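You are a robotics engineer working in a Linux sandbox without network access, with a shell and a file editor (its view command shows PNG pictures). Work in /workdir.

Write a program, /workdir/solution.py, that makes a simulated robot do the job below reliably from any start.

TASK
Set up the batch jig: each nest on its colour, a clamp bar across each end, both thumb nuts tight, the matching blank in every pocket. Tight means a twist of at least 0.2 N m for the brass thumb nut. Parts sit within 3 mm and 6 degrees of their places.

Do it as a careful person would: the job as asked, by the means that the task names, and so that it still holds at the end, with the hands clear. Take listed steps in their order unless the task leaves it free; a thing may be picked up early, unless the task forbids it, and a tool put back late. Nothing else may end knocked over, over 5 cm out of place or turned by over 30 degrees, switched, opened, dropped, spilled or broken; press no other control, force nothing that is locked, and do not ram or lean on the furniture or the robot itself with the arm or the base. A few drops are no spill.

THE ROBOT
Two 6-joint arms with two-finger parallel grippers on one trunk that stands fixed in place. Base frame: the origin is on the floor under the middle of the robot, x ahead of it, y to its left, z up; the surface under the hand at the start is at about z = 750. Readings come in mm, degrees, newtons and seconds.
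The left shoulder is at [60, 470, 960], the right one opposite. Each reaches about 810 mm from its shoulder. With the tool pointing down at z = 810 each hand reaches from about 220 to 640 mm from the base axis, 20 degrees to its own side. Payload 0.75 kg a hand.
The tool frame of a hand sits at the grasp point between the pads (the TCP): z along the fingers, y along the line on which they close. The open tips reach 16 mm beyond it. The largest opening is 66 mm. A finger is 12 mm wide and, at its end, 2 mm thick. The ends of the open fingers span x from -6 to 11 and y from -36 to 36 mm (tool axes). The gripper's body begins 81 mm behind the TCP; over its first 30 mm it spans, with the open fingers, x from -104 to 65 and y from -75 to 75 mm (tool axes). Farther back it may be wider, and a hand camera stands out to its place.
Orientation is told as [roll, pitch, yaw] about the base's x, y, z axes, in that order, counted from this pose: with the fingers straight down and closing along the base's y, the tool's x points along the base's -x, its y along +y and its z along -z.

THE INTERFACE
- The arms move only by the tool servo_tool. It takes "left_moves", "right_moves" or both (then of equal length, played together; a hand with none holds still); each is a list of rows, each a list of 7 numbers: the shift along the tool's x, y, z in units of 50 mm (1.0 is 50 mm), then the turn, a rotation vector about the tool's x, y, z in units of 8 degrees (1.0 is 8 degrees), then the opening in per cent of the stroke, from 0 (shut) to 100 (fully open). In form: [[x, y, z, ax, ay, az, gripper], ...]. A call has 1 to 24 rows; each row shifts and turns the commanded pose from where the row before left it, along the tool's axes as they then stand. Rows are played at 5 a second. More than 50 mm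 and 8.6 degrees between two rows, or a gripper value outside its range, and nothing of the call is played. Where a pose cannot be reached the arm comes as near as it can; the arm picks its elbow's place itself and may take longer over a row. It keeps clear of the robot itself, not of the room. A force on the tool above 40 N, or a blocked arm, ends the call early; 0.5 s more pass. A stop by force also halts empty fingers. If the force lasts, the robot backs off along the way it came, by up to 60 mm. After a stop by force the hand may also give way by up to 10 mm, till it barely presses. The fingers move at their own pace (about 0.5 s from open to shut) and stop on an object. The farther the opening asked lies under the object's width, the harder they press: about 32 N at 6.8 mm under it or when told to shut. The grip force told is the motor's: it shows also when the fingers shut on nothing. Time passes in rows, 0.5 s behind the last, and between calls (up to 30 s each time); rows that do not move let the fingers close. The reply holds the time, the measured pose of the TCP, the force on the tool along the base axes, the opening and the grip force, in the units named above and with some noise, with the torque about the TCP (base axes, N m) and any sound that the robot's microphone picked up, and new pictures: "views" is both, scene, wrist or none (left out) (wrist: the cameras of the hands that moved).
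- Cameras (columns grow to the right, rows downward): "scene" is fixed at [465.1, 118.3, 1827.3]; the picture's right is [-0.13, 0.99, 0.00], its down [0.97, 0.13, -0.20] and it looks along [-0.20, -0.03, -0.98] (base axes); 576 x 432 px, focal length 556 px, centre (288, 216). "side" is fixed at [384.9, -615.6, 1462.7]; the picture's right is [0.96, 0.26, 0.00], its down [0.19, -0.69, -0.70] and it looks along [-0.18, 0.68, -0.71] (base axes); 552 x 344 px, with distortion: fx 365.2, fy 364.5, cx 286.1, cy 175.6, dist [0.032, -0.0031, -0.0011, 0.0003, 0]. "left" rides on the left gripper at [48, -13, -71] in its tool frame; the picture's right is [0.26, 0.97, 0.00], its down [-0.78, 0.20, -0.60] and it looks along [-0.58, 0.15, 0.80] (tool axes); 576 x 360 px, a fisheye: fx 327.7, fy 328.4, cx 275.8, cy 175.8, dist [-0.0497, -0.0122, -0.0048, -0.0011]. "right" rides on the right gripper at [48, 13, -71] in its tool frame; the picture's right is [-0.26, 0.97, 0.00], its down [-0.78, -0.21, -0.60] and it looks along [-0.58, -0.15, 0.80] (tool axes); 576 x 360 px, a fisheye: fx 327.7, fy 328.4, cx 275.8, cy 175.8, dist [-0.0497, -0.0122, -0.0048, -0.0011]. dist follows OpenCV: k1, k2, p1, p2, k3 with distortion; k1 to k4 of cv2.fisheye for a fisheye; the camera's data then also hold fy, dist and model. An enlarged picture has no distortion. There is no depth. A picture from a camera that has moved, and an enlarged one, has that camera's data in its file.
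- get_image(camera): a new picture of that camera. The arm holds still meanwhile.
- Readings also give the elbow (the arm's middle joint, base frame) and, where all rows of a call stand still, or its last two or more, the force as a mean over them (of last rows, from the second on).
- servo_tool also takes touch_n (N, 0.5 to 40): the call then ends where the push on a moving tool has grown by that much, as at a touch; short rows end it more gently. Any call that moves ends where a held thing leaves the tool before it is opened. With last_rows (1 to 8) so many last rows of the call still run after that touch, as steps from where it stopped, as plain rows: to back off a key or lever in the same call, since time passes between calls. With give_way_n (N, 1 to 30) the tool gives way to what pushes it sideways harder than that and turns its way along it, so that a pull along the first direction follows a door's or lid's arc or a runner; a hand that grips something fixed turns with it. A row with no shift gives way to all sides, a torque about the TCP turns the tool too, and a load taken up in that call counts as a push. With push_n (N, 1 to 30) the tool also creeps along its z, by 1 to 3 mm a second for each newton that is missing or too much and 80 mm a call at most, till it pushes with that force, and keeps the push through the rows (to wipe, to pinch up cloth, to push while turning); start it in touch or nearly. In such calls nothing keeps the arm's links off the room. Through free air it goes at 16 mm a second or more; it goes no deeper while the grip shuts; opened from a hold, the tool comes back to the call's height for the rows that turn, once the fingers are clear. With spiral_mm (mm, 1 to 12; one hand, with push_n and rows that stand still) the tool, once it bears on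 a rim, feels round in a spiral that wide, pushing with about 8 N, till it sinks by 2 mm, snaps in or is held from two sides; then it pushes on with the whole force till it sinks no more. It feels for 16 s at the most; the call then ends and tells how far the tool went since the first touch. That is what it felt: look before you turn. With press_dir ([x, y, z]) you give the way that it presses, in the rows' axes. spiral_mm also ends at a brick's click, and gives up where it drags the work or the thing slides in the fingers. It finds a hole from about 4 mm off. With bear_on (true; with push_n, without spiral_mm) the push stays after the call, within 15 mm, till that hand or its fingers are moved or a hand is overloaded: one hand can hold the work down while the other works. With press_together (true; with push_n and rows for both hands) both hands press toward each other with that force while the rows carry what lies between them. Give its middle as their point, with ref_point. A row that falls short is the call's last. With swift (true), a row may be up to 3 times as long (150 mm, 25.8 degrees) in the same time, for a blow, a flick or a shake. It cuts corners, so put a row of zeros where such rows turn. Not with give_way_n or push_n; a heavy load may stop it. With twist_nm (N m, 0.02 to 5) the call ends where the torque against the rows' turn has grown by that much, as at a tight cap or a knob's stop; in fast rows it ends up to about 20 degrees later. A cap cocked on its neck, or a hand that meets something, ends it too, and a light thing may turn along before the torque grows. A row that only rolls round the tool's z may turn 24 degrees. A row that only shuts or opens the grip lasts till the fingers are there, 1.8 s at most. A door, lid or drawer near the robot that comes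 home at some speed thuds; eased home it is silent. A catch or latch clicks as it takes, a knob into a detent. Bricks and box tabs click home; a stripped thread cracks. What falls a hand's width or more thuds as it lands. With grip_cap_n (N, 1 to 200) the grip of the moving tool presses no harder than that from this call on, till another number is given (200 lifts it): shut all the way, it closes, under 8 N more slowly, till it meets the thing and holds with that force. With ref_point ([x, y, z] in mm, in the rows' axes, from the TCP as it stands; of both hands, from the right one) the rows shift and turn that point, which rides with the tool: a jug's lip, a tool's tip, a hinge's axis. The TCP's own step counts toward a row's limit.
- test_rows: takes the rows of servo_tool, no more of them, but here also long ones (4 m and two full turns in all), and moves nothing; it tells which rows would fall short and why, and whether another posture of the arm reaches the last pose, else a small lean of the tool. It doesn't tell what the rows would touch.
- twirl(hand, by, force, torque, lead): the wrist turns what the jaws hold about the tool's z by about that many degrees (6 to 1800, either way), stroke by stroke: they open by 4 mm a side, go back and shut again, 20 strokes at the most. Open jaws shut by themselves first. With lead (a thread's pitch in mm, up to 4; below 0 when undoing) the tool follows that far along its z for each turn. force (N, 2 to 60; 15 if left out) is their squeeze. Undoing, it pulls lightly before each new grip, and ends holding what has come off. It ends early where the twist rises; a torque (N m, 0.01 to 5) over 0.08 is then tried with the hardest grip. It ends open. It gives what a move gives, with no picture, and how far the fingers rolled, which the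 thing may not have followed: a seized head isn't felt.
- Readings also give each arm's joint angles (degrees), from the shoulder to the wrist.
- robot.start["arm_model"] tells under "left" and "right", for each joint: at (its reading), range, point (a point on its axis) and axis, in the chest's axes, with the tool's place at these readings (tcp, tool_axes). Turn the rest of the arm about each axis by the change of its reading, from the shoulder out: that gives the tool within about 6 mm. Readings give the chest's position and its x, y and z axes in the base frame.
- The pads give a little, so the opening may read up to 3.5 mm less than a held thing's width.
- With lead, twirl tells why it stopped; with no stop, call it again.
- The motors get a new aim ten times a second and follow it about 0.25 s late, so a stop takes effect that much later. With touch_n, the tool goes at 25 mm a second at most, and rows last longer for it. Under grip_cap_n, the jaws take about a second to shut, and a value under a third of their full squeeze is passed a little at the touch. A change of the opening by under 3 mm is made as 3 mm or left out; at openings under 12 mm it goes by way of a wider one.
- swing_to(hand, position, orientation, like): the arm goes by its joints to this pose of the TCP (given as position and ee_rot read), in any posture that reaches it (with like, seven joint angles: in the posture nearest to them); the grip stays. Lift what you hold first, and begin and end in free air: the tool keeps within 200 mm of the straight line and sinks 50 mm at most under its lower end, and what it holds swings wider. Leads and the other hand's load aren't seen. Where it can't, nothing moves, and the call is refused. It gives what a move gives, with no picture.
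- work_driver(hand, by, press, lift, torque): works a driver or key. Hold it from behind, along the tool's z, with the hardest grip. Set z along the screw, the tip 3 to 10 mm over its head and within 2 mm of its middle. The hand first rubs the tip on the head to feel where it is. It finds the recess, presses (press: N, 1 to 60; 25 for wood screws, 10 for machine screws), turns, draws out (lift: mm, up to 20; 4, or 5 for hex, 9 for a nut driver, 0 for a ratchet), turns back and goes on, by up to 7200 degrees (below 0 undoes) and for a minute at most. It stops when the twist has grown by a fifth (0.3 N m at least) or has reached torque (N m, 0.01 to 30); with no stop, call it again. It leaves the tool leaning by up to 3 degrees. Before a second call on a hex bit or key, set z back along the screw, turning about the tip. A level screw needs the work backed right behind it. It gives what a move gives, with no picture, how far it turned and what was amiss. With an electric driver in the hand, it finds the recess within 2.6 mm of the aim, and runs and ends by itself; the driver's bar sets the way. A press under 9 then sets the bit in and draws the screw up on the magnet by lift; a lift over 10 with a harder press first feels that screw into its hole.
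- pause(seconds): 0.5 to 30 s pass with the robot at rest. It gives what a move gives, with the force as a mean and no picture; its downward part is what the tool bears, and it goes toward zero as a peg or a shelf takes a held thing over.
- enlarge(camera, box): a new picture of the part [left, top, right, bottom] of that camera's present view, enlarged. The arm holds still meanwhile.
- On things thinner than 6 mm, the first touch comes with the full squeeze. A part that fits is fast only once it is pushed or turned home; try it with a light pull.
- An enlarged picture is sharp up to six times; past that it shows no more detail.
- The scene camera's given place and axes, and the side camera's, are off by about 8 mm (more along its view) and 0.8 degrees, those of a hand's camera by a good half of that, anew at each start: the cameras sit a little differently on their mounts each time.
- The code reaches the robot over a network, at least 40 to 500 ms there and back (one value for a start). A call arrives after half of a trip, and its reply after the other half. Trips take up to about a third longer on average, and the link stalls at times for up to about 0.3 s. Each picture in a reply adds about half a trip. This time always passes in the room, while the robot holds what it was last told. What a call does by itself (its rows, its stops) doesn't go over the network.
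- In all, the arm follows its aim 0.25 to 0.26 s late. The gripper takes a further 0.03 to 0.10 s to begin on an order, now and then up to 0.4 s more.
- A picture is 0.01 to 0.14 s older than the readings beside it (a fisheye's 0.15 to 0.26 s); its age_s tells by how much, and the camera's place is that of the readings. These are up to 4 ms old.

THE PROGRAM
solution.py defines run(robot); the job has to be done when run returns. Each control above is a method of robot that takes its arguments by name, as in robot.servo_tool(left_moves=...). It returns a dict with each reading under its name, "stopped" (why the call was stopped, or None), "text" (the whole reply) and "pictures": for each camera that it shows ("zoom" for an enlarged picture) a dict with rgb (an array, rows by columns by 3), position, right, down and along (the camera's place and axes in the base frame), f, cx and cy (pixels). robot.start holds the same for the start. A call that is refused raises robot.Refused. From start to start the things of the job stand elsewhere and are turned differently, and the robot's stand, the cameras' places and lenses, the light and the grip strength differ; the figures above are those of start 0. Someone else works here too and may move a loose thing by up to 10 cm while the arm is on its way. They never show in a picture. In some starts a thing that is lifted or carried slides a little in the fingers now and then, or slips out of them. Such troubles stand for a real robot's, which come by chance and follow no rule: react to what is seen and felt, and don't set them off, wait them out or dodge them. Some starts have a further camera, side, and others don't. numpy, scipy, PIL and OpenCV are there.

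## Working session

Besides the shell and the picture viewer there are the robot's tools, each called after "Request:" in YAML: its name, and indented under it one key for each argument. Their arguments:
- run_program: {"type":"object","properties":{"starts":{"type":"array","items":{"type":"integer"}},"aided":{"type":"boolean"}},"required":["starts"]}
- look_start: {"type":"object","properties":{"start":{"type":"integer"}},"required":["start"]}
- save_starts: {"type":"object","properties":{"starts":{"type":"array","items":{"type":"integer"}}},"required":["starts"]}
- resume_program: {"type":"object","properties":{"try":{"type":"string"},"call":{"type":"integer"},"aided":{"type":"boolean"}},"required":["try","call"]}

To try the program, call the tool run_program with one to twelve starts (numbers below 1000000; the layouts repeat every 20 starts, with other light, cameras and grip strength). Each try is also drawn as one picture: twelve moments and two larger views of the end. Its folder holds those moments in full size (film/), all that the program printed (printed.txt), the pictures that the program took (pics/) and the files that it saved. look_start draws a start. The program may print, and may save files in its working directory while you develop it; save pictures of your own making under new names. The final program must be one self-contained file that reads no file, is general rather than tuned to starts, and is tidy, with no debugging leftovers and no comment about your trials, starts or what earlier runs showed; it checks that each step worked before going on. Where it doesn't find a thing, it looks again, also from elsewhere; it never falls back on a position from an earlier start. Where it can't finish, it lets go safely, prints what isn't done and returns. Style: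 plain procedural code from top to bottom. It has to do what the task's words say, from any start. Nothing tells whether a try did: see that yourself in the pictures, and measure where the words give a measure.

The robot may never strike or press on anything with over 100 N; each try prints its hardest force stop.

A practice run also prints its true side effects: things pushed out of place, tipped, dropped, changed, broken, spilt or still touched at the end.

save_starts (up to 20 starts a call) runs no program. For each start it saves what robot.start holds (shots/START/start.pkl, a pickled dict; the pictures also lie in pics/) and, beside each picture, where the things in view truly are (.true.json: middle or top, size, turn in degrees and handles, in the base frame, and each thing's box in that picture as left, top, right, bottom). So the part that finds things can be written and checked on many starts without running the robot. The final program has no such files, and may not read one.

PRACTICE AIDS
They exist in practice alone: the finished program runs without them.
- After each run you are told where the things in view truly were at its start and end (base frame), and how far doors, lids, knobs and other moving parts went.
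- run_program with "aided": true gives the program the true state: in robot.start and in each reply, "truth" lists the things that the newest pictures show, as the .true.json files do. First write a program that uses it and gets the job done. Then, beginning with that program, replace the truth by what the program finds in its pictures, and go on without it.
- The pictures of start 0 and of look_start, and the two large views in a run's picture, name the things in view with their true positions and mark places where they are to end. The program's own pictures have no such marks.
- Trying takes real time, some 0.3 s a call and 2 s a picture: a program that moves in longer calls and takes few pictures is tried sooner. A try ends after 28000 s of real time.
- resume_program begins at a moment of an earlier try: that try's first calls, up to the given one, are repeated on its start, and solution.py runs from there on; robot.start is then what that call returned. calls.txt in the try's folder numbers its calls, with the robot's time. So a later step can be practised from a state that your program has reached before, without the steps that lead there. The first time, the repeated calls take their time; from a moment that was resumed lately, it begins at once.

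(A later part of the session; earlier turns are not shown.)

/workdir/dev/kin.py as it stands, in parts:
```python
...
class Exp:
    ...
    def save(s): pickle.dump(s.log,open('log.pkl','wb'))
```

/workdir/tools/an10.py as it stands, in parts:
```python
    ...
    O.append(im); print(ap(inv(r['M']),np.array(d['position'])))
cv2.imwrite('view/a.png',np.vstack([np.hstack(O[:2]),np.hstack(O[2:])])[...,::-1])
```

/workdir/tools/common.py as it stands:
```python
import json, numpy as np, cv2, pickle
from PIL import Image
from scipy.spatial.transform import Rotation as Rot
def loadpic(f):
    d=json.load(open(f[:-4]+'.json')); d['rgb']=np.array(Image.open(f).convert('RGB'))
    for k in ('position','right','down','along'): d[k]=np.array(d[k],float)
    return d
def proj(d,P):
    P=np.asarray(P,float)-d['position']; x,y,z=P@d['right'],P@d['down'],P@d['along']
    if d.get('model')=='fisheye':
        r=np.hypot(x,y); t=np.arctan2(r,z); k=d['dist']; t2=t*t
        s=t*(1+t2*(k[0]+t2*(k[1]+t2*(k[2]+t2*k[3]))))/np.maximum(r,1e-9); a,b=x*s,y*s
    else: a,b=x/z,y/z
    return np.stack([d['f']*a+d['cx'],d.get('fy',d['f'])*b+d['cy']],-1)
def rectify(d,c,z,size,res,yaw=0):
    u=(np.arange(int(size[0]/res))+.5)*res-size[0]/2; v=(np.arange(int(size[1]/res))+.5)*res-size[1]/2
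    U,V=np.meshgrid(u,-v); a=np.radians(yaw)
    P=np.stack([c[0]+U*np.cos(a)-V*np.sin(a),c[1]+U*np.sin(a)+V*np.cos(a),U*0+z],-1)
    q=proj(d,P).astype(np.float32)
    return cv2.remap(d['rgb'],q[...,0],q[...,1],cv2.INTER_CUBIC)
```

Request:
run_program:
  starts: [100,101,102,103,104,105,106,107,108,109]
  aided: true

```text
start 100: the program ran to its end; ended at 7 s after 10 calls; force stops 0; side effects: none; picture: runs/020_start100/film.png
truly, at the start (base frame, mm): jig plate middle [440.0, 190.0, 771.0], turned -90.0 degrees; red nest middle [387.0, 433.0, 755.0], turned 2.0 degrees; brass seal middle [340.0, 32.0, 762.0], turned 48.0 degrees; brass seal middle [305.0, -242.0, 762.0], turned -84.0 degrees; brass seal middle [451.0, -235.0, 762.0], turned 89.0 degrees; blue nest middle [427.0, 521.0, 755.0], turned -4.0 degrees; aluminium cube middle [340.0, -122.0, 762.0], turned -159.0 degrees; aluminium cube middle [355.0, -295.0, 762.0], turned -92.0 degrees; aluminium cube middle [315.0, -173.0, 762.0], turned 86.0 degrees; green nest middle [404.0, 363.0, 755.0], turned -3.0 degrees; copper hexagon middle [394.0, 3.0, 762.0], turned -178.0 degrees; copper hexagon middle [343.0, -38.0, 762.0], turned -83.0 degrees; copper hexagon middle [444.0, 14.0, 762.0], turned 176.0 degrees; clamp bar middle [467.0, -120.0, 755.0], turned 15.0 degrees; clamp bar middle [453.0, -179.0, 755.0], turned 6.0 degrees; brass thumb nut middle [325.0, 114.0, 760.0], turned -112.0 degrees
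truly, at the end (base frame, mm): jig plate middle [440.0, 190.0, 771.0], turned -90.0 degrees; red nest middle [387.0, 433.0, 755.0], turned 2.0 degrees; brass seal middle [340.0, 32.0, 762.0], turned 48.0 degrees; brass seal middle [305.0, -242.0, 762.0], turned -84.0 degrees; brass seal middle [451.0, -235.0, 762.0], turned 89.0 degrees; blue nest middle [427.0, 521.0, 755.0], turned -4.0 degrees; aluminium cube middle [340.0, -122.0, 762.0], turned -159.0 degrees; aluminium cube middle [355.0, -295.0, 762.0], turned -92.0 degrees; aluminium cube middle [315.0, -173.0, 762.0], turned 86.0 degrees; green nest middle [404.0, 363.0, 755.0], turned -3.0 degrees; copper hexagon middle [394.0, 3.0, 762.0], turned -178.0 degrees; copper hexagon middle [343.0, -38.0, 762.0], turned -83.0 degrees; copper hexagon middle [444.0, 14.0, 762.0], turned 176.0 degrees; clamp bar middle [467.0, -120.0, 755.0], turned 15.0 degrees; clamp bar middle [453.0, -179.0, 755.0], turned 6.0 degrees; brass thumb nut middle [325.0, 114.0, 760.0], turned -112.0 degrees
6 7.1

start 101: the program ran to its end; ended at 8 s after 13 calls; force stops 0; side effects: none; picture: runs/020_start101/film.png
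truly, at the start (base frame, mm): jig plate middle [440.0, 140.0, 771.0], turned -90.0 degrees; red nest middle [409.0, 384.0, 755.0], turned 8.0 degrees; brass seal middle [327.0, -40.0, 762.0], turned 34.0 degrees; brass seal middle [499.0, -139.0, 762.0], turned 53.0 degrees; brass seal middle [345.0, -177.0, 762.0], turned 103.0 degrees; blue nest middle [388.0, 463.0, 755.0], turned -1.0 degrees; aluminium cube middle [325.0, 119.0, 762.0], turned 9.0 degrees; aluminium cube middle [315.0, -95.0, 762.0], turned 129.0 degrees; aluminium cube middle [411.0, -31.0, 762.0], turned 81.0 degrees; green nest middle [420.0, 312.0, 755.0], turned 0.0 degrees; copper hexagon middle [312.0, 254.0, 762.0], turned -27.0 degrees; copper hexagon middle [408.0, -111.0, 762.0], turned 160.0 degrees; copper hexagon middle [361.0, -264.0, 762.0], turned 65.0 degrees; clamp bar middle [466.0, -194.0, 755.0], turned 7.0 degrees; clamp bar middle [463.0, -295.0, 755.0], turned 44.0 degrees; brass thumb nut middle [289.0, -144.0, 760.0], turned -163.0 degrees
truly, at the end (base frame, mm): jig plate middle [440.0, 140.0, 771.0], turned -90.0 degrees; red nest middle [409.0, 384.0, 755.0], turned 8.0 degrees; brass seal middle [327.0, -40.0, 762.0], turned 34.0 degrees; brass seal middle [499.0, -139.0, 762.0], turned 53.0 degrees; brass seal middle [345.0, -177.0, 762.0], turned 103.0 degrees; blue nest middle [388.0, 463.0, 755.0], turned -1.0 degrees; aluminium cube middle [325.0, 119.0, 762.0], turned 9.0 degrees; aluminium cube middle [315.0, -95.0, 762.0], turned 129.0 degrees; aluminium cube middle [411.0, -31.0, 762.0], turned 81.0 degrees; green nest middle [420.0, 312.0, 755.0], turned 0.0 degrees; copper hexagon middle [312.0, 254.0, 762.0], turned -27.0 degrees; copper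 hexagon middle [408.0, -111.0, 762.0], turned 160.0 degrees; copper hexagon middle [361.0, -264.0, 762.0], turned 65.0 degrees; clamp bar middle [466.0, -194.0, 755.0], turned 7.0 degrees; clamp bar middle [463.0, -295.0, 755.0], turned 44.0 degrees; brass thumb nut middle [289.0, -144.0, 760.0], turned -163.0 degrees
9 8.1

start 102: the program ran to its end; ended at 10 s after 12 calls; force stops 0; side effects: none; picture: runs/020_start102/film.png
truly, at the start (base frame, mm): jig plate middle [490.0, 190.0, 771.0], turned -90.0 degrees; red nest middle [472.0, 430.0, 755.0], turned 7.0 degrees; brass seal middle [356.0, 162.0, 762.0], turned -42.0 degrees; brass seal middle [415.0, -126.0, 762.0], turned -73.0 degrees; brass seal middle [485.0, -41.0, 762.0], turned 176.0 degrees; blue nest middle [468.0, 509.0, 755.0], turned -6.0 degrees; aluminium cube middle [429.0, -42.0, 762.0], turned 129.0 degrees; aluminium cube middle [480.0, -251.0, 762.0], turned 135.0 degrees; aluminium cube middle [363.0, 211.0, 762.0], turned -178.0 degrees; green nest middle [458.0, 349.0, 755.0], turned 3.0 degrees; copper hexagon middle [531.0, -42.0, 762.0], turned 94.0 degrees; copper hexagon middle [500.0, 14.0, 762.0], turned 37.0 degrees; copper hexagon middle [526.0, -277.0, 762.0], turned 96.0 degrees; clamp bar middle [519.0, -119.0, 755.0], turned -2.0 degrees; clamp bar middle [472.0, -182.0, 755.0], turned -8.0 degrees; brass thumb nut middle [380.0, 67.0, 760.0], turned -103.0 degrees
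truly, at the end (base frame, mm): jig plate middle [490.0, 190.0, 771.0], turned -90.0 degrees; red nest middle [472.0, 430.0, 755.0], turned 7.0 degrees; brass seal middle [356.0, 162.0, 762.0], turned -42.0 degrees; brass seal middle [415.0, -126.0, 762.0], turned -73.0 degrees; brass seal middle [485.0, -41.0, 762.0], turned 176.0 degrees; blue nest middle [468.0, 509.0, 755.0], turned -6.0 degrees; aluminium cube middle [429.0, -42.0, 762.0], turned 129.0 degrees; aluminium cube middle [480.0, -251.0, 762.0], turned 135.0 degrees; aluminium cube middle [363.0, 211.0, 762.0], turned -178.0 degrees; green nest middle [458.0, 349.0, 755.0], turned 3.0 degrees; copper hexagon middle [531.0, -42.0, 762.0], turned 94.0 degrees; copper hexagon middle [500.0, 14.0, 762.0], turned 37.0 degrees; copper hexagon middle [526.0, -277.0, 762.0], turned 96.0 degrees; clamp bar middle [519.0, -119.0, 755.0], turned -2.0 degrees; clamp bar middle [472.0, -182.0, 755.0], turned -8.0 degrees; brass thumb nut middle [380.0, 67.0, 760.0], turned -103.0 degrees
8 9.5

start 103: the program ran to its end; ended at 7 s after 12 calls; force stops 0; side effects: none; picture: runs/020_start103/film.png
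truly, at the start (base frame, mm): jig plate middle [390.0, 190.0, 771.0], turned -90.0 degrees; red nest middle [375.0, 406.0, 755.0], turned -7.0 degrees; brass seal middle [452.0, 48.0, 762.0], turned -84.0 degrees; brass seal middle [317.0, 39.0, 762.0], turned -61.0 degrees; brass seal middle [364.0, -21.0, 762.0], turned 85.0 degrees; blue nest middle [356.0, 519.0, 755.0], turned 1.0 degrees; aluminium cube middle [255.0, 25.0, 762.0], turned -152.0 degrees; aluminium cube middle [285.0, -30.0, 762.0], turned 8.0 degrees; aluminium cube middle [356.0, -148.0, 762.0], turned 127.0 degrees; green nest middle [266.0, 182.0, 755.0], turned -94.0 degrees; copper hexagon middle [289.0, -309.0, 762.0], turned 9.0 degrees; copper hexagon middle [285.0, -149.0, 762.0], turned -129.0 degrees; copper hexagon middle [416.0, -23.0, 762.0], turned -177.0 degrees; clamp bar middle [407.0, -95.0, 755.0], turned -9.0 degrees; clamp bar middle [350.0, -293.0, 755.0], turned -108.0 degrees; brass thumb nut middle [272.0, -74.0, 760.0], turned 172.0 degrees
truly, at the end (base frame, mm): jig plate middle [390.0, 190.0, 771.0], turned -90.0 degrees; red nest middle [375.0, 406.0, 755.0], turned -7.0 degrees; brass seal middle [452.0, 48.0, 762.0], turned -84.0 degrees; brass seal middle [317.0, 39.0, 762.0], turned -61.0 degrees; brass seal middle [364.0, -21.0, 762.0], turned 85.0 degrees; blue nest middle [356.0, 519.0, 755.0], turned 1.0 degrees; aluminium cube middle [255.0, 25.0, 762.0], turned -152.0 degrees; aluminium cube middle [285.0, -30.0, 762.0], turned 8.0 degrees; aluminium cube middle [356.0, -148.0, 762.0], turned 127.0 degrees; green nest middle [266.0, 182.0, 755.0], turned -94.0 degrees; copper hexagon middle [289.0, -309.0, 762.0], turned 9.0 degrees; copper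 hexagon middle [285.0, -149.0, 762.0], turned -129.0 degrees; copper hexagon middle [416.0, -23.0, 762.0], turned -177.0 degrees; clamp bar middle [407.0, -95.0, 755.0], turned -9.0 degrees; clamp bar middle [350.0, -293.0, 755.0], turned -108.0 degrees; brass thumb nut middle [272.0, -74.0, 760.0], turned 172.0 degrees
8 6.9

start 104: the program ran to its end; ended at 12 s after 13 calls; force stops 0; side effects: none; picture: runs/020_start104/film.png
truly, at the start (base frame, mm): jig plate middle [390.0, 90.0, 771.0], turned -90.0 degrees; red nest middle [345.0, 332.0, 755.0], turned 1.0 degrees; brass seal middle [266.0, 188.0, 762.0], turned -175.0 degrees; brass seal middle [436.0, -61.0, 762.0], turned -156.0 degrees; brass seal middle [395.0, -283.0, 762.0], turned 0.0 degrees; blue nest middle [362.0, 415.0, 755.0], turned 9.0 degrees; aluminium cube middle [267.0, -157.0, 762.0], turned 114.0 degrees; aluminium cube middle [260.0, -359.0, 762.0], turned -161.0 degrees; aluminium cube middle [269.0, -82.0, 762.0], turned 37.0 degrees; green nest middle [367.0, 243.0, 755.0], turned 1.0 degrees; copper hexagon middle [317.0, -163.0, 762.0], turned -21.0 degrees; copper hexagon middle [274.0, 48.0, 762.0], turned -92.0 degrees; copper hexagon middle [452.0, -211.0, 762.0], turned 100.0 degrees; clamp bar middle [386.0, -174.0, 755.0], turned -103.0 degrees; clamp bar middle [346.0, -417.0, 755.0], turned -177.0 degrees; brass thumb nut middle [321.0, -262.0, 760.0], turned -126.0 degrees
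truly, at the end (base frame, mm): jig plate middle [390.0, 90.0, 771.0], turned -90.0 degrees; red nest middle [345.0, 332.0, 755.0], turned 1.0 degrees; brass seal middle [266.0, 188.0, 762.0], turned -175.0 degrees; brass seal middle [436.0, -61.0, 762.0], turned -156.0 degrees; brass seal middle [395.0, -283.0, 762.0], turned 0.0 degrees; blue nest middle [362.0, 415.0, 755.0], turned 9.0 degrees; aluminium cube middle [267.0, -157.0, 762.0], turned 114.0 degrees; aluminium cube middle [260.0, -359.0, 762.0], turned -161.0 degrees; aluminium cube middle [269.0, -82.0, 762.0], turned 37.0 degrees; green nest middle [367.0, 243.0, 755.0], turned 1.0 degrees; copper hexagon middle [317.0, -163.0, 762.0], turned -21.0 degrees; copper hexagon middle [274.0, 48.0, 762.0], turned -92.0 degrees; copper hexagon middle [452.0, -211.0, 762.0], turned 100.0 degrees; clamp bar middle [386.0, -174.0, 755.0], turned -103.0 degrees; clamp bar middle [346.0, -417.0, 755.0], turned -177.0 degrees; brass thumb nut middle [321.0, -262.0, 760.0], turned -126.0 degrees
9 11.4

start 105: the program ran to its end; ended at 7 s after 13 calls; force stops 0; side effects: none; picture: runs/020_start105/film.png
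truly, at the start (base frame, mm): jig plate middle [540.0, 40.0, 771.0], turned -90.0 degrees; red nest middle [528.0, 290.0, 755.0], turned 1.0 degrees; brass seal middle [546.0, -190.0, 762.0], turned 145.0 degrees; brass seal middle [416.0, 142.0, 762.0], turned -108.0 degrees; brass seal middle [467.0, -176.0, 762.0], turned 37.0 degrees; blue nest middle [502.0, 377.0, 755.0], turned 176.0 degrees; aluminium cube middle [415.0, -17.0, 762.0], turned -13.0 degrees; aluminium cube middle [439.0, -274.0, 762.0], turned -36.0 degrees; aluminium cube middle [413.0, 57.0, 762.0], turned -11.0 degrees; green nest middle [511.0, 209.0, 755.0], turned -1.0 degrees; copper hexagon middle [583.0, -486.0, 762.0], turned 24.0 degrees; copper hexagon middle [398.0, -95.0, 762.0], turned 166.0 degrees; copper hexagon middle [494.0, -246.0, 762.0], turned -3.0 degrees; clamp bar middle [526.0, -332.0, 755.0], turned -5.0 degrees; clamp bar middle [465.0, -388.0, 755.0], turned -179.0 degrees; brass thumb nut middle [414.0, -174.0, 760.0], turned -156.0 degrees
truly, at the end (base frame, mm): jig plate middle [540.0, 40.0, 771.0], turned -90.0 degrees; red nest middle [528.0, 290.0, 755.0], turned 1.0 degrees; brass seal middle [546.0, -190.0, 762.0], turned 145.0 degrees; brass seal middle [416.0, 142.0, 762.0], turned -108.0 degrees; brass seal middle [467.0, -176.0, 762.0], turned 37.0 degrees; blue nest middle [502.0, 377.0, 755.0], turned 176.0 degrees; aluminium cube middle [415.0, -17.0, 762.0], turned -13.0 degrees; aluminium cube middle [439.0, -274.0, 762.0], turned -36.0 degrees; aluminium cube middle [413.0, 57.0, 762.0], turned -11.0 degrees; green nest middle [511.0, 209.0, 755.0], turned -1.0 degrees; copper hexagon middle [583.0, -486.0, 762.0], turned 24.0 degrees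; copper hexagon middle [398.0, -95.0, 762.0], turned 166.0 degrees; copper hexagon middle [494.0, -246.0, 762.0], turned -3.0 degrees; clamp bar middle [526.0, -332.0, 755.0], turned -5.0 degrees; clamp bar middle [465.0, -388.0, 755.0], turned -179.0 degrees; brass thumb nut middle [414.0, -174.0, 760.0], turned -156.0 degrees
9 7.3

start 106: the program ran to its end; ended at 9 s after 13 calls; force stops 0; side effects: none; picture: runs/020_start106/film.png
truly, at the start (base frame, mm): jig plate middle [469.0, 116.0, 771.0], turned 2.0 degrees; red nest middle [455.0, 335.0, 755.0], turned -7.0 degrees; brass seal middle [418.0, -68.0, 762.0], turned -79.0 degrees; brass seal middle [385.0, -340.0, 762.0], turned 84.0 degrees; brass seal middle [561.0, -76.0, 762.0], turned -124.0 degrees; blue nest middle [444.0, 431.0, 755.0], turned 2.0 degrees; aluminium cube middle [410.0, -113.0, 762.0], turned -178.0 degrees; aluminium cube middle [361.0, -89.0, 762.0], turned 17.0 degrees; aluminium cube middle [556.0, -12.0, 762.0], turned -40.0 degrees; green nest middle [457.0, 237.0, 755.0], turned 1.0 degrees; copper hexagon middle [443.0, -178.0, 762.0], turned -109.0 degrees; copper hexagon middle [492.0, -118.0, 762.0], turned 67.0 degrees; copper hexagon middle [523.0, -183.0, 762.0], turned -118.0 degrees; clamp bar middle [418.0, -255.0, 755.0], turned -10.0 degrees; clamp bar middle [550.0, -397.0, 755.0], turned -122.0 degrees; brass thumb nut middle [356.0, -192.0, 760.0], turned -21.0 degrees
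truly, at the end (base frame, mm): jig plate middle [469.0, 116.0, 771.0], turned 2.0 degrees; red nest middle [455.0, 335.0, 755.0], turned -7.0 degrees; brass seal middle [418.0, -68.0, 762.0], turned -79.0 degrees; brass seal middle [385.0, -340.0, 762.0], turned 84.0 degrees; brass seal middle [561.0, -76.0, 762.0], turned -124.0 degrees; blue nest middle [444.0, 431.0, 755.0], turned 2.0 degrees; aluminium cube middle [410.0, -113.0, 762.0], turned -178.0 degrees; aluminium cube middle [361.0, -89.0, 762.0], turned 17.0 degrees; aluminium cube middle [556.0, -12.0, 762.0], turned -40.0 degrees; green nest middle [457.0, 237.0, 755.0], turned 1.0 degrees; copper hexagon middle [443.0, -178.0, 762.0], turned -109.0 degrees; copper hexagon middle [492.0, -118.0, 762.0], turned 67.0 degrees; copper hexagon middle [523.0, -183.0, 762.0], turned -118.0 degrees; clamp bar middle [418.0, -255.0, 755.0], turned -10.0 degrees; clamp bar middle [550.0, -397.0, 755.0], turned -122.0 degrees; brass thumb nut middle [356.0, -192.0, 760.0], turned -21.0 degrees
9 9.4

start 107: the program ran to its end; ended at 7 s after 12 calls; force stops 0; side effects: none; picture: runs/020_start107/film.png
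truly, at the start (base frame, mm): jig plate middle [440.0, 40.0, 771.0], turned -90.0 degrees; red nest middle [419.0, 315.0, 755.0], turned 4.0 degrees; brass seal middle [391.0, -125.0, 762.0], turned 21.0 degrees; brass seal middle [513.0, -435.0, 762.0], turned -25.0 degrees; brass seal middle [452.0, -219.0, 762.0], turned -88.0 degrees; blue nest middle [387.0, 390.0, 755.0], turned 5.0 degrees; aluminium cube middle [421.0, -405.0, 762.0], turned -172.0 degrees; aluminium cube middle [309.0, -355.0, 762.0], turned 6.0 degrees; aluminium cube middle [377.0, -213.0, 762.0], turned 43.0 degrees; green nest middle [423.0, 217.0, 755.0], turned 1.0 degrees; copper hexagon middle [314.0, -164.0, 762.0], turned -22.0 degrees; copper hexagon middle [327.0, -63.0, 762.0], turned -151.0 degrees; copper hexagon middle [367.0, -408.0, 762.0], turned 76.0 degrees; clamp bar middle [461.0, -286.0, 755.0], turned -9.0 degrees; clamp bar middle [460.0, -349.0, 755.0], turned 18.0 degrees; brass thumb nut middle [314.0, -258.0, 760.0], turned -172.0 degrees
truly, at the end (base frame, mm): jig plate middle [440.0, 40.0, 771.0], turned -90.0 degrees; red nest middle [419.0, 315.0, 755.0], turned 4.0 degrees; brass seal middle [391.0, -125.0, 762.0], turned 21.0 degrees; brass seal middle [513.0, -435.0, 762.0], turned -25.0 degrees; brass seal middle [452.0, -219.0, 762.0], turned -88.0 degrees; blue nest middle [387.0, 390.0, 755.0], turned 5.0 degrees; aluminium cube middle [421.0, -405.0, 762.0], turned -172.0 degrees; aluminium cube middle [309.0, -355.0, 762.0], turned 6.0 degrees; aluminium cube middle [377.0, -213.0, 762.0], turned 43.0 degrees; green nest middle [423.0, 217.0, 755.0], turned 1.0 degrees; copper hexagon middle [314.0, -164.0, 762.0], turned -22.0 degrees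; copper hexagon middle [327.0, -63.0, 762.0], turned -151.0 degrees; copper hexagon middle [367.0, -408.0, 762.0], turned 76.0 degrees; clamp bar middle [461.0, -286.0, 755.0], turned -9.0 degrees; clamp bar middle [460.0, -349.0, 755.0], turned 18.0 degrees; brass thumb nut middle [314.0, -258.0, 760.0], turned -172.0 degrees
8 7.0

start 108: the program ran to its end; ended at 10 s after 10 calls; force stops 0; side effects: none; picture: runs/020_start108/film.png
truly, at the start (base frame, mm): jig plate middle [490.0, 190.0, 771.0], turned -90.0 degrees; red nest middle [445.0, 436.0, 755.0], turned 5.0 degrees; brass seal middle [521.0, 36.0, 762.0], turned 147.0 degrees; brass seal middle [412.0, -6.0, 762.0], turned -131.0 degrees; brass seal middle [541.0, -68.0, 762.0], turned 159.0 degrees; blue nest middle [463.0, 516.0, 755.0], turned 5.0 degrees; aluminium cube middle [485.0, -252.0, 762.0], turned 113.0 degrees; aluminium cube middle [369.0, 70.0, 762.0], turned 1.0 degrees; aluminium cube middle [552.0, -281.0, 762.0], turned 164.0 degrees; green nest middle [470.0, 362.0, 755.0], turned 0.0 degrees; copper hexagon middle [460.0, -83.0, 762.0], turned -6.0 degrees; copper hexagon middle [376.0, 152.0, 762.0], turned 47.0 degrees; copper hexagon middle [413.0, -321.0, 762.0], turned -143.0 degrees; clamp bar middle [515.0, -158.0, 755.0], turned 1.0 degrees; clamp bar middle [498.0, -199.0, 755.0], turned 5.0 degrees; brass thumb nut middle [394.0, -70.0, 760.0], turned -2.0 degrees
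truly, at the end (base frame, mm): jig plate middle [490.0, 190.0, 771.0], turned -90.0 degrees; red nest middle [445.0, 436.0, 755.0], turned 5.0 degrees; brass seal middle [521.0, 36.0, 762.0], turned 147.0 degrees; brass seal middle [412.0, -6.0, 762.0], turned -131.0 degrees; brass seal middle [541.0, -68.0, 762.0], turned 159.0 degrees; blue nest middle [463.0, 516.0, 755.0], turned 5.0 degrees; aluminium cube middle [485.0, -252.0, 762.0], turned 113.0 degrees; aluminium cube middle [369.0, 70.0, 762.0], turned 1.0 degrees; aluminium cube middle [552.0, -281.0, 762.0], turned 164.0 degrees; green nest middle [470.0, 362.0, 755.0], turned 0.0 degrees; copper hexagon middle [460.0, -83.0, 762.0], turned -6.0 degrees; copper hexagon middle [376.0, 152.0, 762.0], turned 47.0 degrees; copper hexagon middle [413.0, -321.0, 762.0], turned -143.0 degrees; clamp bar middle [515.0, -158.0, 755.0], turned 1.0 degrees; clamp bar middle [498.0, -199.0, 755.0], turned 5.0 degrees; brass thumb nut middle [394.0, -70.0, 760.0], turned -2.0 degrees
6 9.8

start 109: the program ran to its end; ended at 10 s after 11 calls; force stops 0; side effects: none; picture: runs/020_start109/film.png
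truly, at the start (base frame, mm): jig plate middle [490.0, 140.0, 771.0], turned -90.0 degrees; red nest middle [477.0, 380.0, 755.0], turned 3.0 degrees; brass seal middle [396.0, -156.0, 762.0], turned -164.0 degrees; brass seal middle [360.0, 127.0, 762.0], turned -50.0 degrees; brass seal middle [396.0, -362.0, 762.0], turned 155.0 degrees; blue nest middle [473.0, 460.0, 755.0], turned 1.0 degrees; aluminium cube middle [383.0, -24.0, 762.0], turned 39.0 degrees; aluminium cube middle [373.0, 48.0, 762.0], turned -163.0 degrees; aluminium cube middle [460.0, -23.0, 762.0], turned -59.0 degrees; green nest middle [476.0, 317.0, 755.0], turned -1.0 degrees; copper hexagon middle [512.0, -145.0, 762.0], turned 100.0 degrees; copper hexagon middle [343.0, -93.0, 762.0], turned -139.0 degrees; copper hexagon middle [441.0, -101.0, 762.0], turned -10.0 degrees; clamp bar middle [516.0, -194.0, 755.0], turned 3.0 degrees; clamp bar middle [502.0, -307.0, 755.0], turned -50.0 degrees; brass thumb nut middle [492.0, -77.0, 760.0], turned -45.0 degrees
truly, at the end (base frame, mm): jig plate middle [490.0, 140.0, 771.0], turned -90.0 degrees; red nest middle [477.0, 380.0, 755.0], turned 3.0 degrees; brass seal middle [396.0, -156.0, 762.0], turned -164.0 degrees; brass seal middle [360.0, 127.0, 762.0], turned -50.0 degrees; brass seal middle [396.0, -362.0, 762.0], turned 155.0 degrees; blue nest middle [473.0, 460.0, 755.0], turned 1.0 degrees; aluminium cube middle [383.0, -24.0, 762.0], turned 39.0 degrees; aluminium cube middle [373.0, 48.0, 762.0], turned -163.0 degrees; aluminium cube middle [460.0, -23.0, 762.0], turned -59.0 degrees; green nest middle [476.0, 317.0, 755.0], turned -1.0 degrees; copper hexagon middle [512.0, -145.0, 762.0], turned 100.0 degrees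; copper hexagon middle [343.0, -93.0, 762.0], turned -139.0 degrees; copper hexagon middle [441.0, -101.0, 762.0], turned -10.0 degrees; clamp bar middle [516.0, -194.0, 755.0], turned 3.0 degrees; clamp bar middle [502.0, -307.0, 755.0], turned -50.0 degrees; brass thumb nut middle [492.0, -77.0, 760.0], turned -45.0 degrees
7 10.3
```

Request:
run_program:
  starts: [110,111,112,113,114,115,116,117,118,119]
  aided: true

```text
start 110: the program ran to its end; ended at 10 s after 13 calls; force stops 0; side effects: none; picture: runs/021_start110/film.png
truly, at the start (base frame, mm): jig plate middle [390.0, 90.0, 771.0], turned -90.0 degrees; red nest middle [370.0, 333.0, 755.0], turned 0.0 degrees; brass seal middle [258.0, 137.0, 762.0], turned -145.0 degrees; brass seal middle [418.0, -67.0, 762.0], turned 53.0 degrees; brass seal middle [439.0, -179.0, 762.0], turned -86.0 degrees; blue nest middle [362.0, 393.0, 755.0], turned 1.0 degrees; aluminium cube middle [354.0, -91.0, 762.0], turned -163.0 degrees; aluminium cube middle [407.0, -126.0, 762.0], turned -118.0 degrees; aluminium cube middle [321.0, -166.0, 762.0], turned -111.0 degrees; green nest middle [362.0, 266.0, 755.0], turned 6.0 degrees; copper hexagon middle [308.0, -269.0, 762.0], turned -85.0 degrees; copper hexagon middle [264.0, 78.0, 762.0], turned 90.0 degrees; copper hexagon middle [261.0, 6.0, 762.0], turned -139.0 degrees; clamp bar middle [416.0, -239.0, 755.0], turned -3.0 degrees; clamp bar middle [325.0, -412.0, 755.0], turned -73.0 degrees; brass thumb nut middle [309.0, -88.0, 760.0], turned -85.0 degrees
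truly, at the end (base frame, mm): jig plate middle [390.0, 90.0, 771.0], turned -90.0 degrees; red nest middle [370.0, 333.0, 755.0], turned 0.0 degrees; brass seal middle [258.0, 137.0, 762.0], turned -145.0 degrees; brass seal middle [418.0, -67.0, 762.0], turned 53.0 degrees; brass seal middle [439.0, -179.0, 762.0], turned -86.0 degrees; blue nest middle [362.0, 393.0, 755.0], turned 1.0 degrees; aluminium cube middle [354.0, -91.0, 762.0], turned -163.0 degrees; aluminium cube middle [407.0, -126.0, 762.0], turned -118.0 degrees; aluminium cube middle [321.0, -166.0, 762.0], turned -111.0 degrees; green nest middle [362.0, 266.0, 755.0], turned 6.0 degrees; copper hexagon middle [308.0, -269.0, 762.0], turned -85.0 degrees; copper hexagon middle [264.0, 78.0, 762.0], turned 90.0 degrees; copper hexagon middle [261.0, 6.0, 762.0], turned -139.0 degrees; clamp bar middle [416.0, -239.0, 755.0], turned -3.0 degrees; clamp bar middle [325.0, -412.0, 755.0], turned -73.0 degrees; brass thumb nut middle [309.0, -88.0, 760.0], turned -85.0 degrees
9 10.3

start 111: the program ran to its end; ended at 12 s after 13 calls; force stops 0; side effects: none; picture: runs/021_start111/film.png
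truly, at the start (base frame, mm): jig plate middle [490.0, 40.0, 771.0], turned -90.0 degrees; red nest middle [452.0, 291.0, 755.0], turned 0.0 degrees; brass seal middle [541.0, -222.0, 762.0], turned -95.0 degrees; brass seal middle [379.0, 36.0, 762.0], turned 173.0 degrees; brass seal middle [386.0, -337.0, 762.0], turned -70.0 degrees; blue nest middle [465.0, 367.0, 755.0], turned -8.0 degrees; aluminium cube middle [451.0, -220.0, 762.0], turned -165.0 degrees; aluminium cube middle [439.0, -166.0, 762.0], turned -179.0 degrees; aluminium cube middle [513.0, -175.0, 762.0], turned -41.0 degrees; green nest middle [445.0, 207.0, 755.0], turned -172.0 degrees; copper hexagon middle [458.0, -105.0, 762.0], turned 4.0 degrees; copper hexagon middle [359.0, -210.0, 762.0], turned -26.0 degrees; copper hexagon middle [451.0, -410.0, 762.0], turned -40.0 degrees; clamp bar middle [505.0, -274.0, 755.0], turned 4.0 degrees; clamp bar middle [486.0, -351.0, 755.0], turned 12.0 degrees; brass thumb nut middle [370.0, -77.0, 760.0], turned 70.0 degrees
truly, at the end (base frame, mm): jig plate middle [490.0, 40.0, 771.0], turned -90.0 degrees; red nest middle [452.0, 291.0, 755.0], turned 0.0 degrees; brass seal middle [541.0, -222.0, 762.0], turned -95.0 degrees; brass seal middle [379.0, 36.0, 762.0], turned 173.0 degrees; brass seal middle [386.0, -337.0, 762.0], turned -70.0 degrees; blue nest middle [465.0, 367.0, 755.0], turned -8.0 degrees; aluminium cube middle [451.0, -220.0, 762.0], turned -165.0 degrees; aluminium cube middle [439.0, -166.0, 762.0], turned -179.0 degrees; aluminium cube middle [513.0, -175.0, 762.0], turned -41.0 degrees; green nest middle [445.0, 207.0, 755.0], turned -172.0 degrees; copper hexagon middle [458.0, -105.0, 762.0], turned 4.0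 degrees; copper hexagon middle [359.0, -210.0, 762.0], turned -26.0 degrees; copper hexagon middle [451.0, -410.0, 762.0], turned -40.0 degrees; clamp bar middle [505.0, -274.0, 755.0], turned 4.0 degrees; clamp bar middle [486.0, -351.0, 755.0], turned 12.0 degrees; brass thumb nut middle [370.0, -77.0, 760.0], turned 70.0 degrees
9 11.9

start 112: the program ran to its end; ended at 8 s after 13 calls; force stops 0; side effects: none; picture: runs/021_start112/film.png
truly, at the start (base frame, mm): jig plate middle [313.0, 148.0, 771.0], turned -88.0 degrees; red nest middle [320.0, 375.0, 755.0], turned -2.0 degrees; brass seal middle [206.0, -155.0, 762.0], turned -154.0 degrees; brass seal middle [392.0, -138.0, 762.0], turned -176.0 degrees; brass seal middle [227.0, -257.0, 762.0], turned 129.0 degrees; blue nest middle [320.0, 447.0, 755.0], turned 4.0 degrees; aluminium cube middle [391.0, -22.0, 762.0], turned -9.0 degrees; aluminium cube middle [344.0, -36.0, 762.0], turned 109.0 degrees; aluminium cube middle [224.0, -50.0, 762.0], turned -29.0 degrees; green nest middle [320.0, 312.0, 755.0], turned 0.0 degrees; copper hexagon middle [299.0, -76.0, 762.0], turned -84.0 degrees; copper hexagon middle [292.0, -7.0, 762.0], turned -66.0 degrees; copper hexagon middle [378.0, -87.0, 762.0], turned 149.0 degrees; clamp bar middle [358.0, -184.0, 755.0], turned 3.0 degrees; clamp bar middle [355.0, -249.0, 755.0], turned 150.0 degrees; brass thumb nut middle [293.0, -127.0, 760.0], turned 175.0 degrees
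truly, at the end (base frame, mm): jig plate middle [313.0, 148.0, 771.0], turned -88.0 degrees; red nest middle [320.0, 375.0, 755.0], turned -2.0 degrees; brass seal middle [206.0, -155.0, 762.0], turned -154.0 degrees; brass seal middle [392.0, -138.0, 762.0], turned -176.0 degrees; brass seal middle [227.0, -257.0, 762.0], turned 129.0 degrees; blue nest middle [320.0, 447.0, 755.0], turned 4.0 degrees; aluminium cube middle [391.0, -22.0, 762.0], turned -9.0 degrees; aluminium cube middle [344.0, -36.0, 762.0], turned 109.0 degrees; aluminium cube middle [224.0, -50.0, 762.0], turned -29.0 degrees; green nest middle [320.0, 312.0, 755.0], turned 0.0 degrees; copper hexagon middle [299.0, -76.0, 762.0], turned -84.0 degrees; copper hexagon middle [292.0, -7.0, 762.0], turned -66.0 degrees; copper hexagon middle [378.0, -87.0, 762.0], turned 149.0 degrees; clamp bar middle [358.0, -184.0, 755.0], turned 3.0 degrees; clamp bar middle [355.0, -249.0, 755.0], turned 150.0 degrees; brass thumb nut middle [293.0, -127.0, 760.0], turned 175.0 degrees
9 8.4

start 113: the program ran to its end; ended at 9 s after 12 calls; force stops 0; side effects: none; picture: runs/021_start113/film.png
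truly, at the start (base frame, mm): jig plate middle [440.0, 90.0, 771.0], turned -90.0 degrees; red nest middle [405.0, 322.0, 755.0], turned 0.0 degrees; brass seal middle [318.0, 192.0, 762.0], turned 24.0 degrees; brass seal middle [329.0, -121.0, 762.0], turned 106.0 degrees; brass seal middle [310.0, 19.0, 762.0], turned 130.0 degrees; blue nest middle [426.0, 408.0, 755.0], turned -8.0 degrees; aluminium cube middle [324.0, -223.0, 762.0], turned 94.0 degrees; aluminium cube middle [495.0, -112.0, 762.0], turned -103.0 degrees; aluminium cube middle [507.0, -352.0, 762.0], turned 45.0 degrees; green nest middle [442.0, 251.0, 755.0], turned 2.0 degrees; copper hexagon middle [389.0, -104.0, 762.0], turned -128.0 degrees; copper hexagon middle [321.0, -35.0, 762.0], turned -159.0 degrees; copper hexagon middle [388.0, -165.0, 762.0], turned 125.0 degrees; clamp bar middle [457.0, -242.0, 755.0], turned 3.0 degrees; clamp bar middle [378.0, -387.0, 755.0], turned -82.0 degrees; brass thumb nut middle [482.0, -189.0, 760.0], turned 84.0 degrees
truly, at the end (base frame, mm): jig plate middle [440.0, 90.0, 771.0], turned -90.0 degrees; red nest middle [405.0, 322.0, 755.0], turned 0.0 degrees; brass seal middle [318.0, 192.0, 762.0], turned 24.0 degrees; brass seal middle [329.0, -121.0, 762.0], turned 106.0 degrees; brass seal middle [310.0, 19.0, 762.0], turned 130.0 degrees; blue nest middle [426.0, 408.0, 755.0], turned -8.0 degrees; aluminium cube middle [324.0, -223.0, 762.0], turned 94.0 degrees; aluminium cube middle [495.0, -112.0, 762.0], turned -103.0 degrees; aluminium cube middle [507.0, -352.0, 762.0], turned 45.0 degrees; green nest middle [442.0, 251.0, 755.0], turned 2.0 degrees; copper hexagon middle [389.0, -104.0, 762.0], turned -128.0 degrees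; copper hexagon middle [321.0, -35.0, 762.0], turned -159.0 degrees; copper hexagon middle [388.0, -165.0, 762.0], turned 125.0 degrees; clamp bar middle [457.0, -242.0, 755.0], turned 3.0 degrees; clamp bar middle [378.0, -387.0, 755.0], turned -82.0 degrees; brass thumb nut middle [482.0, -189.0, 760.0], turned 84.0 degrees
8 8.4

start 114: the program ran to its end; ended at 9 s after 12 calls; force stops 0; side effects: none; picture: runs/021_start114/film.png
truly, at the start (base frame, mm): jig plate middle [340.0, 190.0, 771.0], turned -90.0 degrees; red nest middle [311.0, 439.0, 755.0], turned -2.0 degrees; brass seal middle [228.0, 231.0, 762.0], turned -12.0 degrees; brass seal middle [254.0, -27.0, 762.0], turned 107.0 degrees; brass seal middle [306.0, 40.0, 762.0], turned 171.0 degrees; blue nest middle [322.0, 523.0, 755.0], turned -2.0 degrees; aluminium cube middle [386.0, -262.0, 762.0], turned -56.0 degrees; aluminium cube middle [213.0, 104.0, 762.0], turned -40.0 degrees; aluminium cube middle [235.0, 34.0, 762.0], turned -155.0 degrees; green nest middle [301.0, 363.0, 755.0], turned 0.0 degrees; copper hexagon middle [382.0, -160.0, 762.0], turned -1.0 degrees; copper hexagon middle [225.0, -83.0, 762.0], turned 17.0 degrees; copper hexagon middle [391.0, -10.0, 762.0], turned 33.0 degrees; clamp bar middle [327.0, -91.0, 755.0], turned 106.0 degrees; clamp bar middle [222.0, -247.0, 755.0], turned -76.0 degrees; brass thumb nut middle [332.0, -229.0, 760.0], turned 87.0 degrees
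truly, at the end (base frame, mm): jig plate middle [340.0, 190.0, 771.0], turned -90.0 degrees; red nest middle [311.0, 439.0, 755.0], turned -2.0 degrees; brass seal middle [228.0, 231.0, 762.0], turned -12.0 degrees; brass seal middle [254.0, -27.0, 762.0], turned 107.0 degrees; brass seal middle [306.0, 40.0, 762.0], turned 171.0 degrees; blue nest middle [322.0, 523.0, 755.0], turned -2.0 degrees; aluminium cube middle [386.0, -262.0, 762.0], turned -56.0 degrees; aluminium cube middle [213.0, 104.0, 762.0], turned -40.0 degrees; aluminium cube middle [235.0, 34.0, 762.0], turned -155.0 degrees; green nest middle [301.0, 363.0, 755.0], turned 0.0 degrees; copper hexagon middle [382.0, -160.0, 762.0], turned -1.0 degrees; copper hexagon middle [225.0, -83.0, 762.0], turned 17.0 degrees; copper hexagon middle [391.0, -10.0, 762.0], turned 33.0 degrees; clamp bar middle [327.0, -91.0, 755.0], turned 106.0 degrees; clamp bar middle [222.0, -247.0, 755.0], turned -76.0 degrees; brass thumb nut middle [332.0, -229.0, 760.0], turned 87.0 degrees
8 8.5

start 115: the program ran to its end; ended at 8 s after 13 calls; force stops 0; side effects: none; picture: runs/021_start115/film.png
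truly, at the start (base frame, mm): jig plate middle [490.0, 190.0, 771.0], turned -90.0 degrees; red nest middle [469.0, 444.0, 755.0], turned 2.0 degrees; brass seal middle [436.0, -51.0, 762.0], turned -84.0 degrees; brass seal middle [485.0, -26.0, 762.0], turned 119.0 degrees; brass seal middle [542.0, -19.0, 762.0], turned 47.0 degrees; blue nest middle [460.0, 510.0, 755.0], turned -2.0 degrees; aluminium cube middle [365.0, 106.0, 762.0], turned 31.0 degrees; aluminium cube middle [371.0, -53.0, 762.0], turned 62.0 degrees; aluminium cube middle [399.0, -170.0, 762.0], turned 74.0 degrees; green nest middle [499.0, 342.0, 755.0], turned 1.0 degrees; copper hexagon middle [430.0, -235.0, 762.0], turned 25.0 degrees; copper hexagon middle [381.0, 16.0, 762.0], turned 18.0 degrees; copper hexagon middle [513.0, -293.0, 762.0], turned -69.0 degrees; clamp bar middle [509.0, -119.0, 755.0], turned 1.0 degrees; clamp bar middle [513.0, -176.0, 755.0], turned 0.0 degrees; brass thumb nut middle [373.0, 184.0, 760.0], turned 112.0 degrees
truly, at the end (base frame, mm): jig plate middle [490.0, 190.0, 771.0], turned -90.0 degrees; red nest middle [469.0, 444.0, 755.0], turned 2.0 degrees; brass seal middle [436.0, -51.0, 762.0], turned -84.0 degrees; brass seal middle [485.0, -26.0, 762.0], turned 119.0 degrees; brass seal middle [542.0, -19.0, 762.0], turned 47.0 degrees; blue nest middle [460.0, 510.0, 755.0], turned -2.0 degrees; aluminium cube middle [365.0, 106.0, 762.0], turned 31.0 degrees; aluminium cube middle [371.0, -53.0, 762.0], turned 62.0 degrees; aluminium cube middle [399.0, -170.0, 762.0], turned 74.0 degrees; green nest middle [499.0, 342.0, 755.0], turned 1.0 degrees; copper hexagon middle [430.0, -235.0, 762.0], turned 25.0 degrees; copper hexagon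 middle [381.0, 16.0, 762.0], turned 18.0 degrees; copper hexagon middle [513.0, -293.0, 762.0], turned -69.0 degrees; clamp bar middle [509.0, -119.0, 755.0], turned 1.0 degrees; clamp bar middle [513.0, -176.0, 755.0], turned 0.0 degrees; brass thumb nut middle [373.0, 184.0, 760.0], turned 112.0 degrees
9 8.1

start 116: the program ran to its end; ended at 7 s after 13 calls; force stops 0; side effects: none; picture: runs/021_start116/film.png
truly, at the start (base frame, mm): jig plate middle [440.0, 190.0, 771.0], turned -90.0 degrees; red nest middle [414.0, 429.0, 755.0], turned 7.0 degrees; brass seal middle [389.0, -10.0, 762.0], turned -2.0 degrees; brass seal middle [372.0, -75.0, 762.0], turned -53.0 degrees; brass seal middle [323.0, 139.0, 762.0], turned 24.0 degrees; blue nest middle [427.0, 513.0, 755.0], turned -3.0 degrees; aluminium cube middle [312.0, -54.0, 762.0], turned 134.0 degrees; aluminium cube middle [309.0, 206.0, 762.0], turned -32.0 degrees; aluminium cube middle [369.0, -213.0, 762.0], turned 135.0 degrees; green nest middle [438.0, 343.0, 755.0], turned 2.0 degrees; copper hexagon middle [508.0, 1.0, 762.0], turned -165.0 degrees; copper hexagon middle [294.0, -1.0, 762.0], turned 136.0 degrees; copper hexagon middle [444.0, 27.0, 762.0], turned 110.0 degrees; clamp bar middle [473.0, -97.0, 755.0], turned -110.0 degrees; clamp bar middle [510.0, -288.0, 755.0], turned -102.0 degrees; brass thumb nut middle [294.0, -143.0, 760.0], turned 178.0 degrees
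truly, at the end (base frame, mm): jig plate middle [440.0, 190.0, 771.0], turned -90.0 degrees; red nest middle [414.0, 429.0, 755.0], turned 7.0 degrees; brass seal middle [389.0, -10.0, 762.0], turned -2.0 degrees; brass seal middle [372.0, -75.0, 762.0], turned -53.0 degrees; brass seal middle [323.0, 139.0, 762.0], turned 24.0 degrees; blue nest middle [427.0, 513.0, 755.0], turned -3.0 degrees; aluminium cube middle [312.0, -54.0, 762.0], turned 134.0 degrees; aluminium cube middle [309.0, 206.0, 762.0], turned -32.0 degrees; aluminium cube middle [369.0, -213.0, 762.0], turned 135.0 degrees; green nest middle [438.0, 343.0, 755.0], turned 2.0 degrees; copper hexagon middle [508.0, 1.0, 762.0], turned -165.0 degrees; copper hexagon middle [294.0, -1.0, 762.0], turned 136.0 degrees; copper hexagon middle [444.0, 27.0, 762.0], turned 110.0 degrees; clamp bar middle [473.0, -97.0, 755.0], turned -110.0 degrees; clamp bar middle [510.0, -288.0, 755.0], turned -102.0 degrees; brass thumb nut middle [294.0, -143.0, 760.0], turned 178.0 degrees
9 7.1

start 117: the program ran to its end; ended at 11 s after 12 calls; force stops 0; side effects: none; picture: runs/021_start117/film.png
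truly, at the start (base frame, mm): jig plate middle [363.0, 38.0, 771.0], turned -3.0 degrees; red nest middle [354.0, 273.0, 755.0], turned 0.0 degrees; brass seal middle [361.0, -95.0, 762.0], turned 108.0 degrees; brass seal middle [419.0, -183.0, 762.0], turned 104.0 degrees; brass seal middle [352.0, -219.0, 762.0], turned 81.0 degrees; blue nest middle [380.0, 366.0, 755.0], turned 1.0 degrees; aluminium cube middle [291.0, -78.0, 762.0], turned -28.0 degrees; aluminium cube middle [300.0, -359.0, 762.0], turned -4.0 degrees; aluminium cube middle [452.0, -124.0, 762.0], turned -35.0 degrees; green nest middle [365.0, 167.0, 755.0], turned -2.0 degrees; copper hexagon middle [281.0, -216.0, 762.0], turned 117.0 degrees; copper hexagon middle [291.0, -152.0, 762.0], turned 96.0 degrees; copper hexagon middle [312.0, -298.0, 762.0], turned 104.0 degrees; clamp bar middle [414.0, -270.0, 755.0], turned 8.0 degrees; clamp bar middle [310.0, -419.0, 755.0], turned -14.0 degrees; brass thumb nut middle [260.0, -274.0, 760.0], turned -144.0 degrees
truly, at the end (base frame, mm): jig plate middle [363.0, 38.0, 771.0], turned -3.0 degrees; red nest middle [354.0, 273.0, 755.0], turned 0.0 degrees; brass seal middle [361.0, -95.0, 762.0], turned 108.0 degrees; brass seal middle [419.0, -183.0, 762.0], turned 104.0 degrees; brass seal middle [352.0, -219.0, 762.0], turned 81.0 degrees; blue nest middle [380.0, 366.0, 755.0], turned 1.0 degrees; aluminium cube middle [291.0, -78.0, 762.0], turned -28.0 degrees; aluminium cube middle [300.0, -359.0, 762.0], turned -4.0 degrees; aluminium cube middle [452.0, -124.0, 762.0], turned -35.0 degrees; green nest middle [365.0, 167.0, 755.0], turned -2.0 degrees; copper hexagon middle [281.0, -216.0, 762.0], turned 117.0 degrees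; copper hexagon middle [291.0, -152.0, 762.0], turned 96.0 degrees; copper hexagon middle [312.0, -298.0, 762.0], turned 104.0 degrees; clamp bar middle [414.0, -270.0, 755.0], turned 8.0 degrees; clamp bar middle [310.0, -419.0, 755.0], turned -14.0 degrees; brass thumb nut middle [260.0, -274.0, 760.0], turned -144.0 degrees
8 10.4

start 118: the program ran to its end; ended at 13 s after 13 calls; force stops 0; side effects: none; picture: runs/021_start118/film.png
truly, at the start (base frame, mm): jig plate middle [440.0, 140.0, 771.0], turned -90.0 degrees; red nest middle [421.0, 378.0, 755.0], turned -6.0 degrees; brass seal middle [373.0, -25.0, 762.0], turned 96.0 degrees; brass seal middle [300.0, -207.0, 762.0], turned -108.0 degrees; brass seal middle [504.0, -54.0, 762.0], turned 169.0 degrees; blue nest middle [428.0, 451.0, 755.0], turned 2.0 degrees; aluminium cube middle [358.0, -347.0, 762.0], turned 104.0 degrees; aluminium cube middle [313.0, 3.0, 762.0], turned -139.0 degrees; aluminium cube middle [311.0, 217.0, 762.0], turned 56.0 degrees; green nest middle [390.0, 308.0, 755.0], turned -1.0 degrees; copper hexagon middle [356.0, -83.0, 762.0], turned -172.0 degrees; copper hexagon middle [334.0, -295.0, 762.0], turned -167.0 degrees; copper hexagon middle [482.0, -127.0, 762.0], turned -100.0 degrees; clamp bar middle [466.0, -199.0, 755.0], turned 0.0 degrees; clamp bar middle [361.0, -145.0, 755.0], turned -10.0 degrees; brass thumb nut middle [315.0, 65.0, 760.0], turned 82.0 degrees
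truly, at the end (base frame, mm): jig plate middle [440.0, 140.0, 771.0], turned -90.0 degrees; red nest middle [421.0, 378.0, 755.0], turned -6.0 degrees; brass seal middle [373.0, -25.0, 762.0], turned 96.0 degrees; brass seal middle [300.0, -207.0, 762.0], turned -108.0 degrees; brass seal middle [504.0, -54.0, 762.0], turned 169.0 degrees; blue nest middle [428.0, 451.0, 755.0], turned 2.0 degrees; aluminium cube middle [358.0, -347.0, 762.0], turned 104.0 degrees; aluminium cube middle [313.0, 3.0, 762.0], turned -139.0 degrees; aluminium cube middle [311.0, 217.0, 762.0], turned 56.0 degrees; green nest middle [390.0, 308.0, 755.0], turned -1.0 degrees; copper hexagon middle [356.0, -83.0, 762.0], turned -172.0 degrees; copper hexagon middle [334.0, -295.0, 762.0], turned -167.0 degrees; copper hexagon middle [482.0, -127.0, 762.0], turned -100.0 degrees; clamp bar middle [466.0, -199.0, 755.0], turned 0.0 degrees; clamp bar middle [361.0, -145.0, 755.0], turned -10.0 degrees; brass thumb nut middle [315.0, 65.0, 760.0], turned 82.0 degrees
9 13.1

start 119: the program ran to its end; ended at 11 s after 13 calls; force stops 0; side effects: none; picture: runs/021_start119/film.png
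truly, at the start (base frame, mm): jig plate middle [490.0, -10.0, 771.0], turned -90.0 degrees; red nest middle [442.0, 235.0, 755.0], turned 4.0 degrees; brass seal middle [362.0, -44.0, 762.0], turned -93.0 degrees; brass seal middle [403.0, -365.0, 762.0], turned -108.0 degrees; brass seal middle [499.0, -528.0, 762.0], turned 42.0 degrees; blue nest middle [458.0, 321.0, 755.0], turned 6.0 degrees; aluminium cube middle [347.0, 72.0, 762.0], turned 130.0 degrees; aluminium cube middle [427.0, -199.0, 762.0], turned -32.0 degrees; aluminium cube middle [364.0, -218.0, 762.0], turned 3.0 degrees; green nest middle [462.0, 163.0, 755.0], turned -1.0 degrees; copper hexagon middle [367.0, -438.0, 762.0], turned 172.0 degrees; copper hexagon middle [449.0, -272.0, 762.0], turned -14.0 degrees; copper hexagon middle [541.0, -195.0, 762.0], turned 100.0 degrees; clamp bar middle [510.0, -347.0, 755.0], turned -5.0 degrees; clamp bar middle [512.0, -389.0, 755.0], turned -4.0 degrees; brass thumb nut middle [375.0, -148.0, 760.0], turned -62.0 degrees
truly, at the end (base frame, mm): jig plate middle [490.0, -10.0, 771.0], turned -90.0 degrees; red nest middle [442.0, 235.0, 755.0], turned 4.0 degrees; brass seal middle [362.0, -44.0, 762.0], turned -93.0 degrees; brass seal middle [403.0, -365.0, 762.0], turned -108.0 degrees; brass seal middle [499.0, -528.0, 762.0], turned 42.0 degrees; blue nest middle [458.0, 321.0, 755.0], turned 6.0 degrees; aluminium cube middle [347.0, 72.0, 762.0], turned 130.0 degrees; aluminium cube middle [427.0, -199.0, 762.0], turned -32.0 degrees; aluminium cube middle [364.0, -218.0, 762.0], turned 3.0 degrees; green nest middle [462.0, 163.0, 755.0], turned -1.0 degrees; copper hexagon middle [367.0, -438.0, 762.0], turned 172.0 degrees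; copper hexagon middle [449.0, -272.0, 762.0], turned -14.0 degrees; copper hexagon middle [541.0, -195.0, 762.0], turned 100.0 degrees; clamp bar middle [510.0, -347.0, 755.0], turned -5.0 degrees; clamp bar middle [512.0, -389.0, 755.0], turned -4.0 degrees; brass thumb nut middle [375.0, -148.0, 760.0], turned -62.0 degrees
9 11.2
```

```bash
cd /workdir; ls runs | tail -3; cat > tools/an11.py <<'E'
import sys,glob,pickle; sys.path.insert(0,'tools')
from common import *
ims=[]
for s in range(100,120):
    o=pickle.load(open(glob.glob(f'runs/02[01]_start{s}/survey.pkl')[0],'rb'))
    acc=0;w=0
    for d in o['tiles']:
        d=dict(d); 
        for k in ('position','right','down','along'): d[k]=np.array(d[k],float)
        a=rectify(d,(430,0),765,(1280,520),2.4,90).astype(float); d['rgb']=np.ones_like(d['rgb'])*255; m=rectify(d,(430,0),765,(1280,520),2.4,90)>250
        acc=acc+a*m; w=w+m
    im=(acc/np.maximum(w,1)).astype(np.uint8).copy(); cv2.putText(im,str(s),(5,20),0,.6,(255,255,0),2); ims.append(im)
ims.append(ims[0]*0)
Image.fromarray(np.vstack([np.hstack(ims[i:i+3]) for i in range(0,21,3)])).save('view/a.png')
E
python tools/an11.py
```

```text
021_start117
021_start118
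021_start119
```

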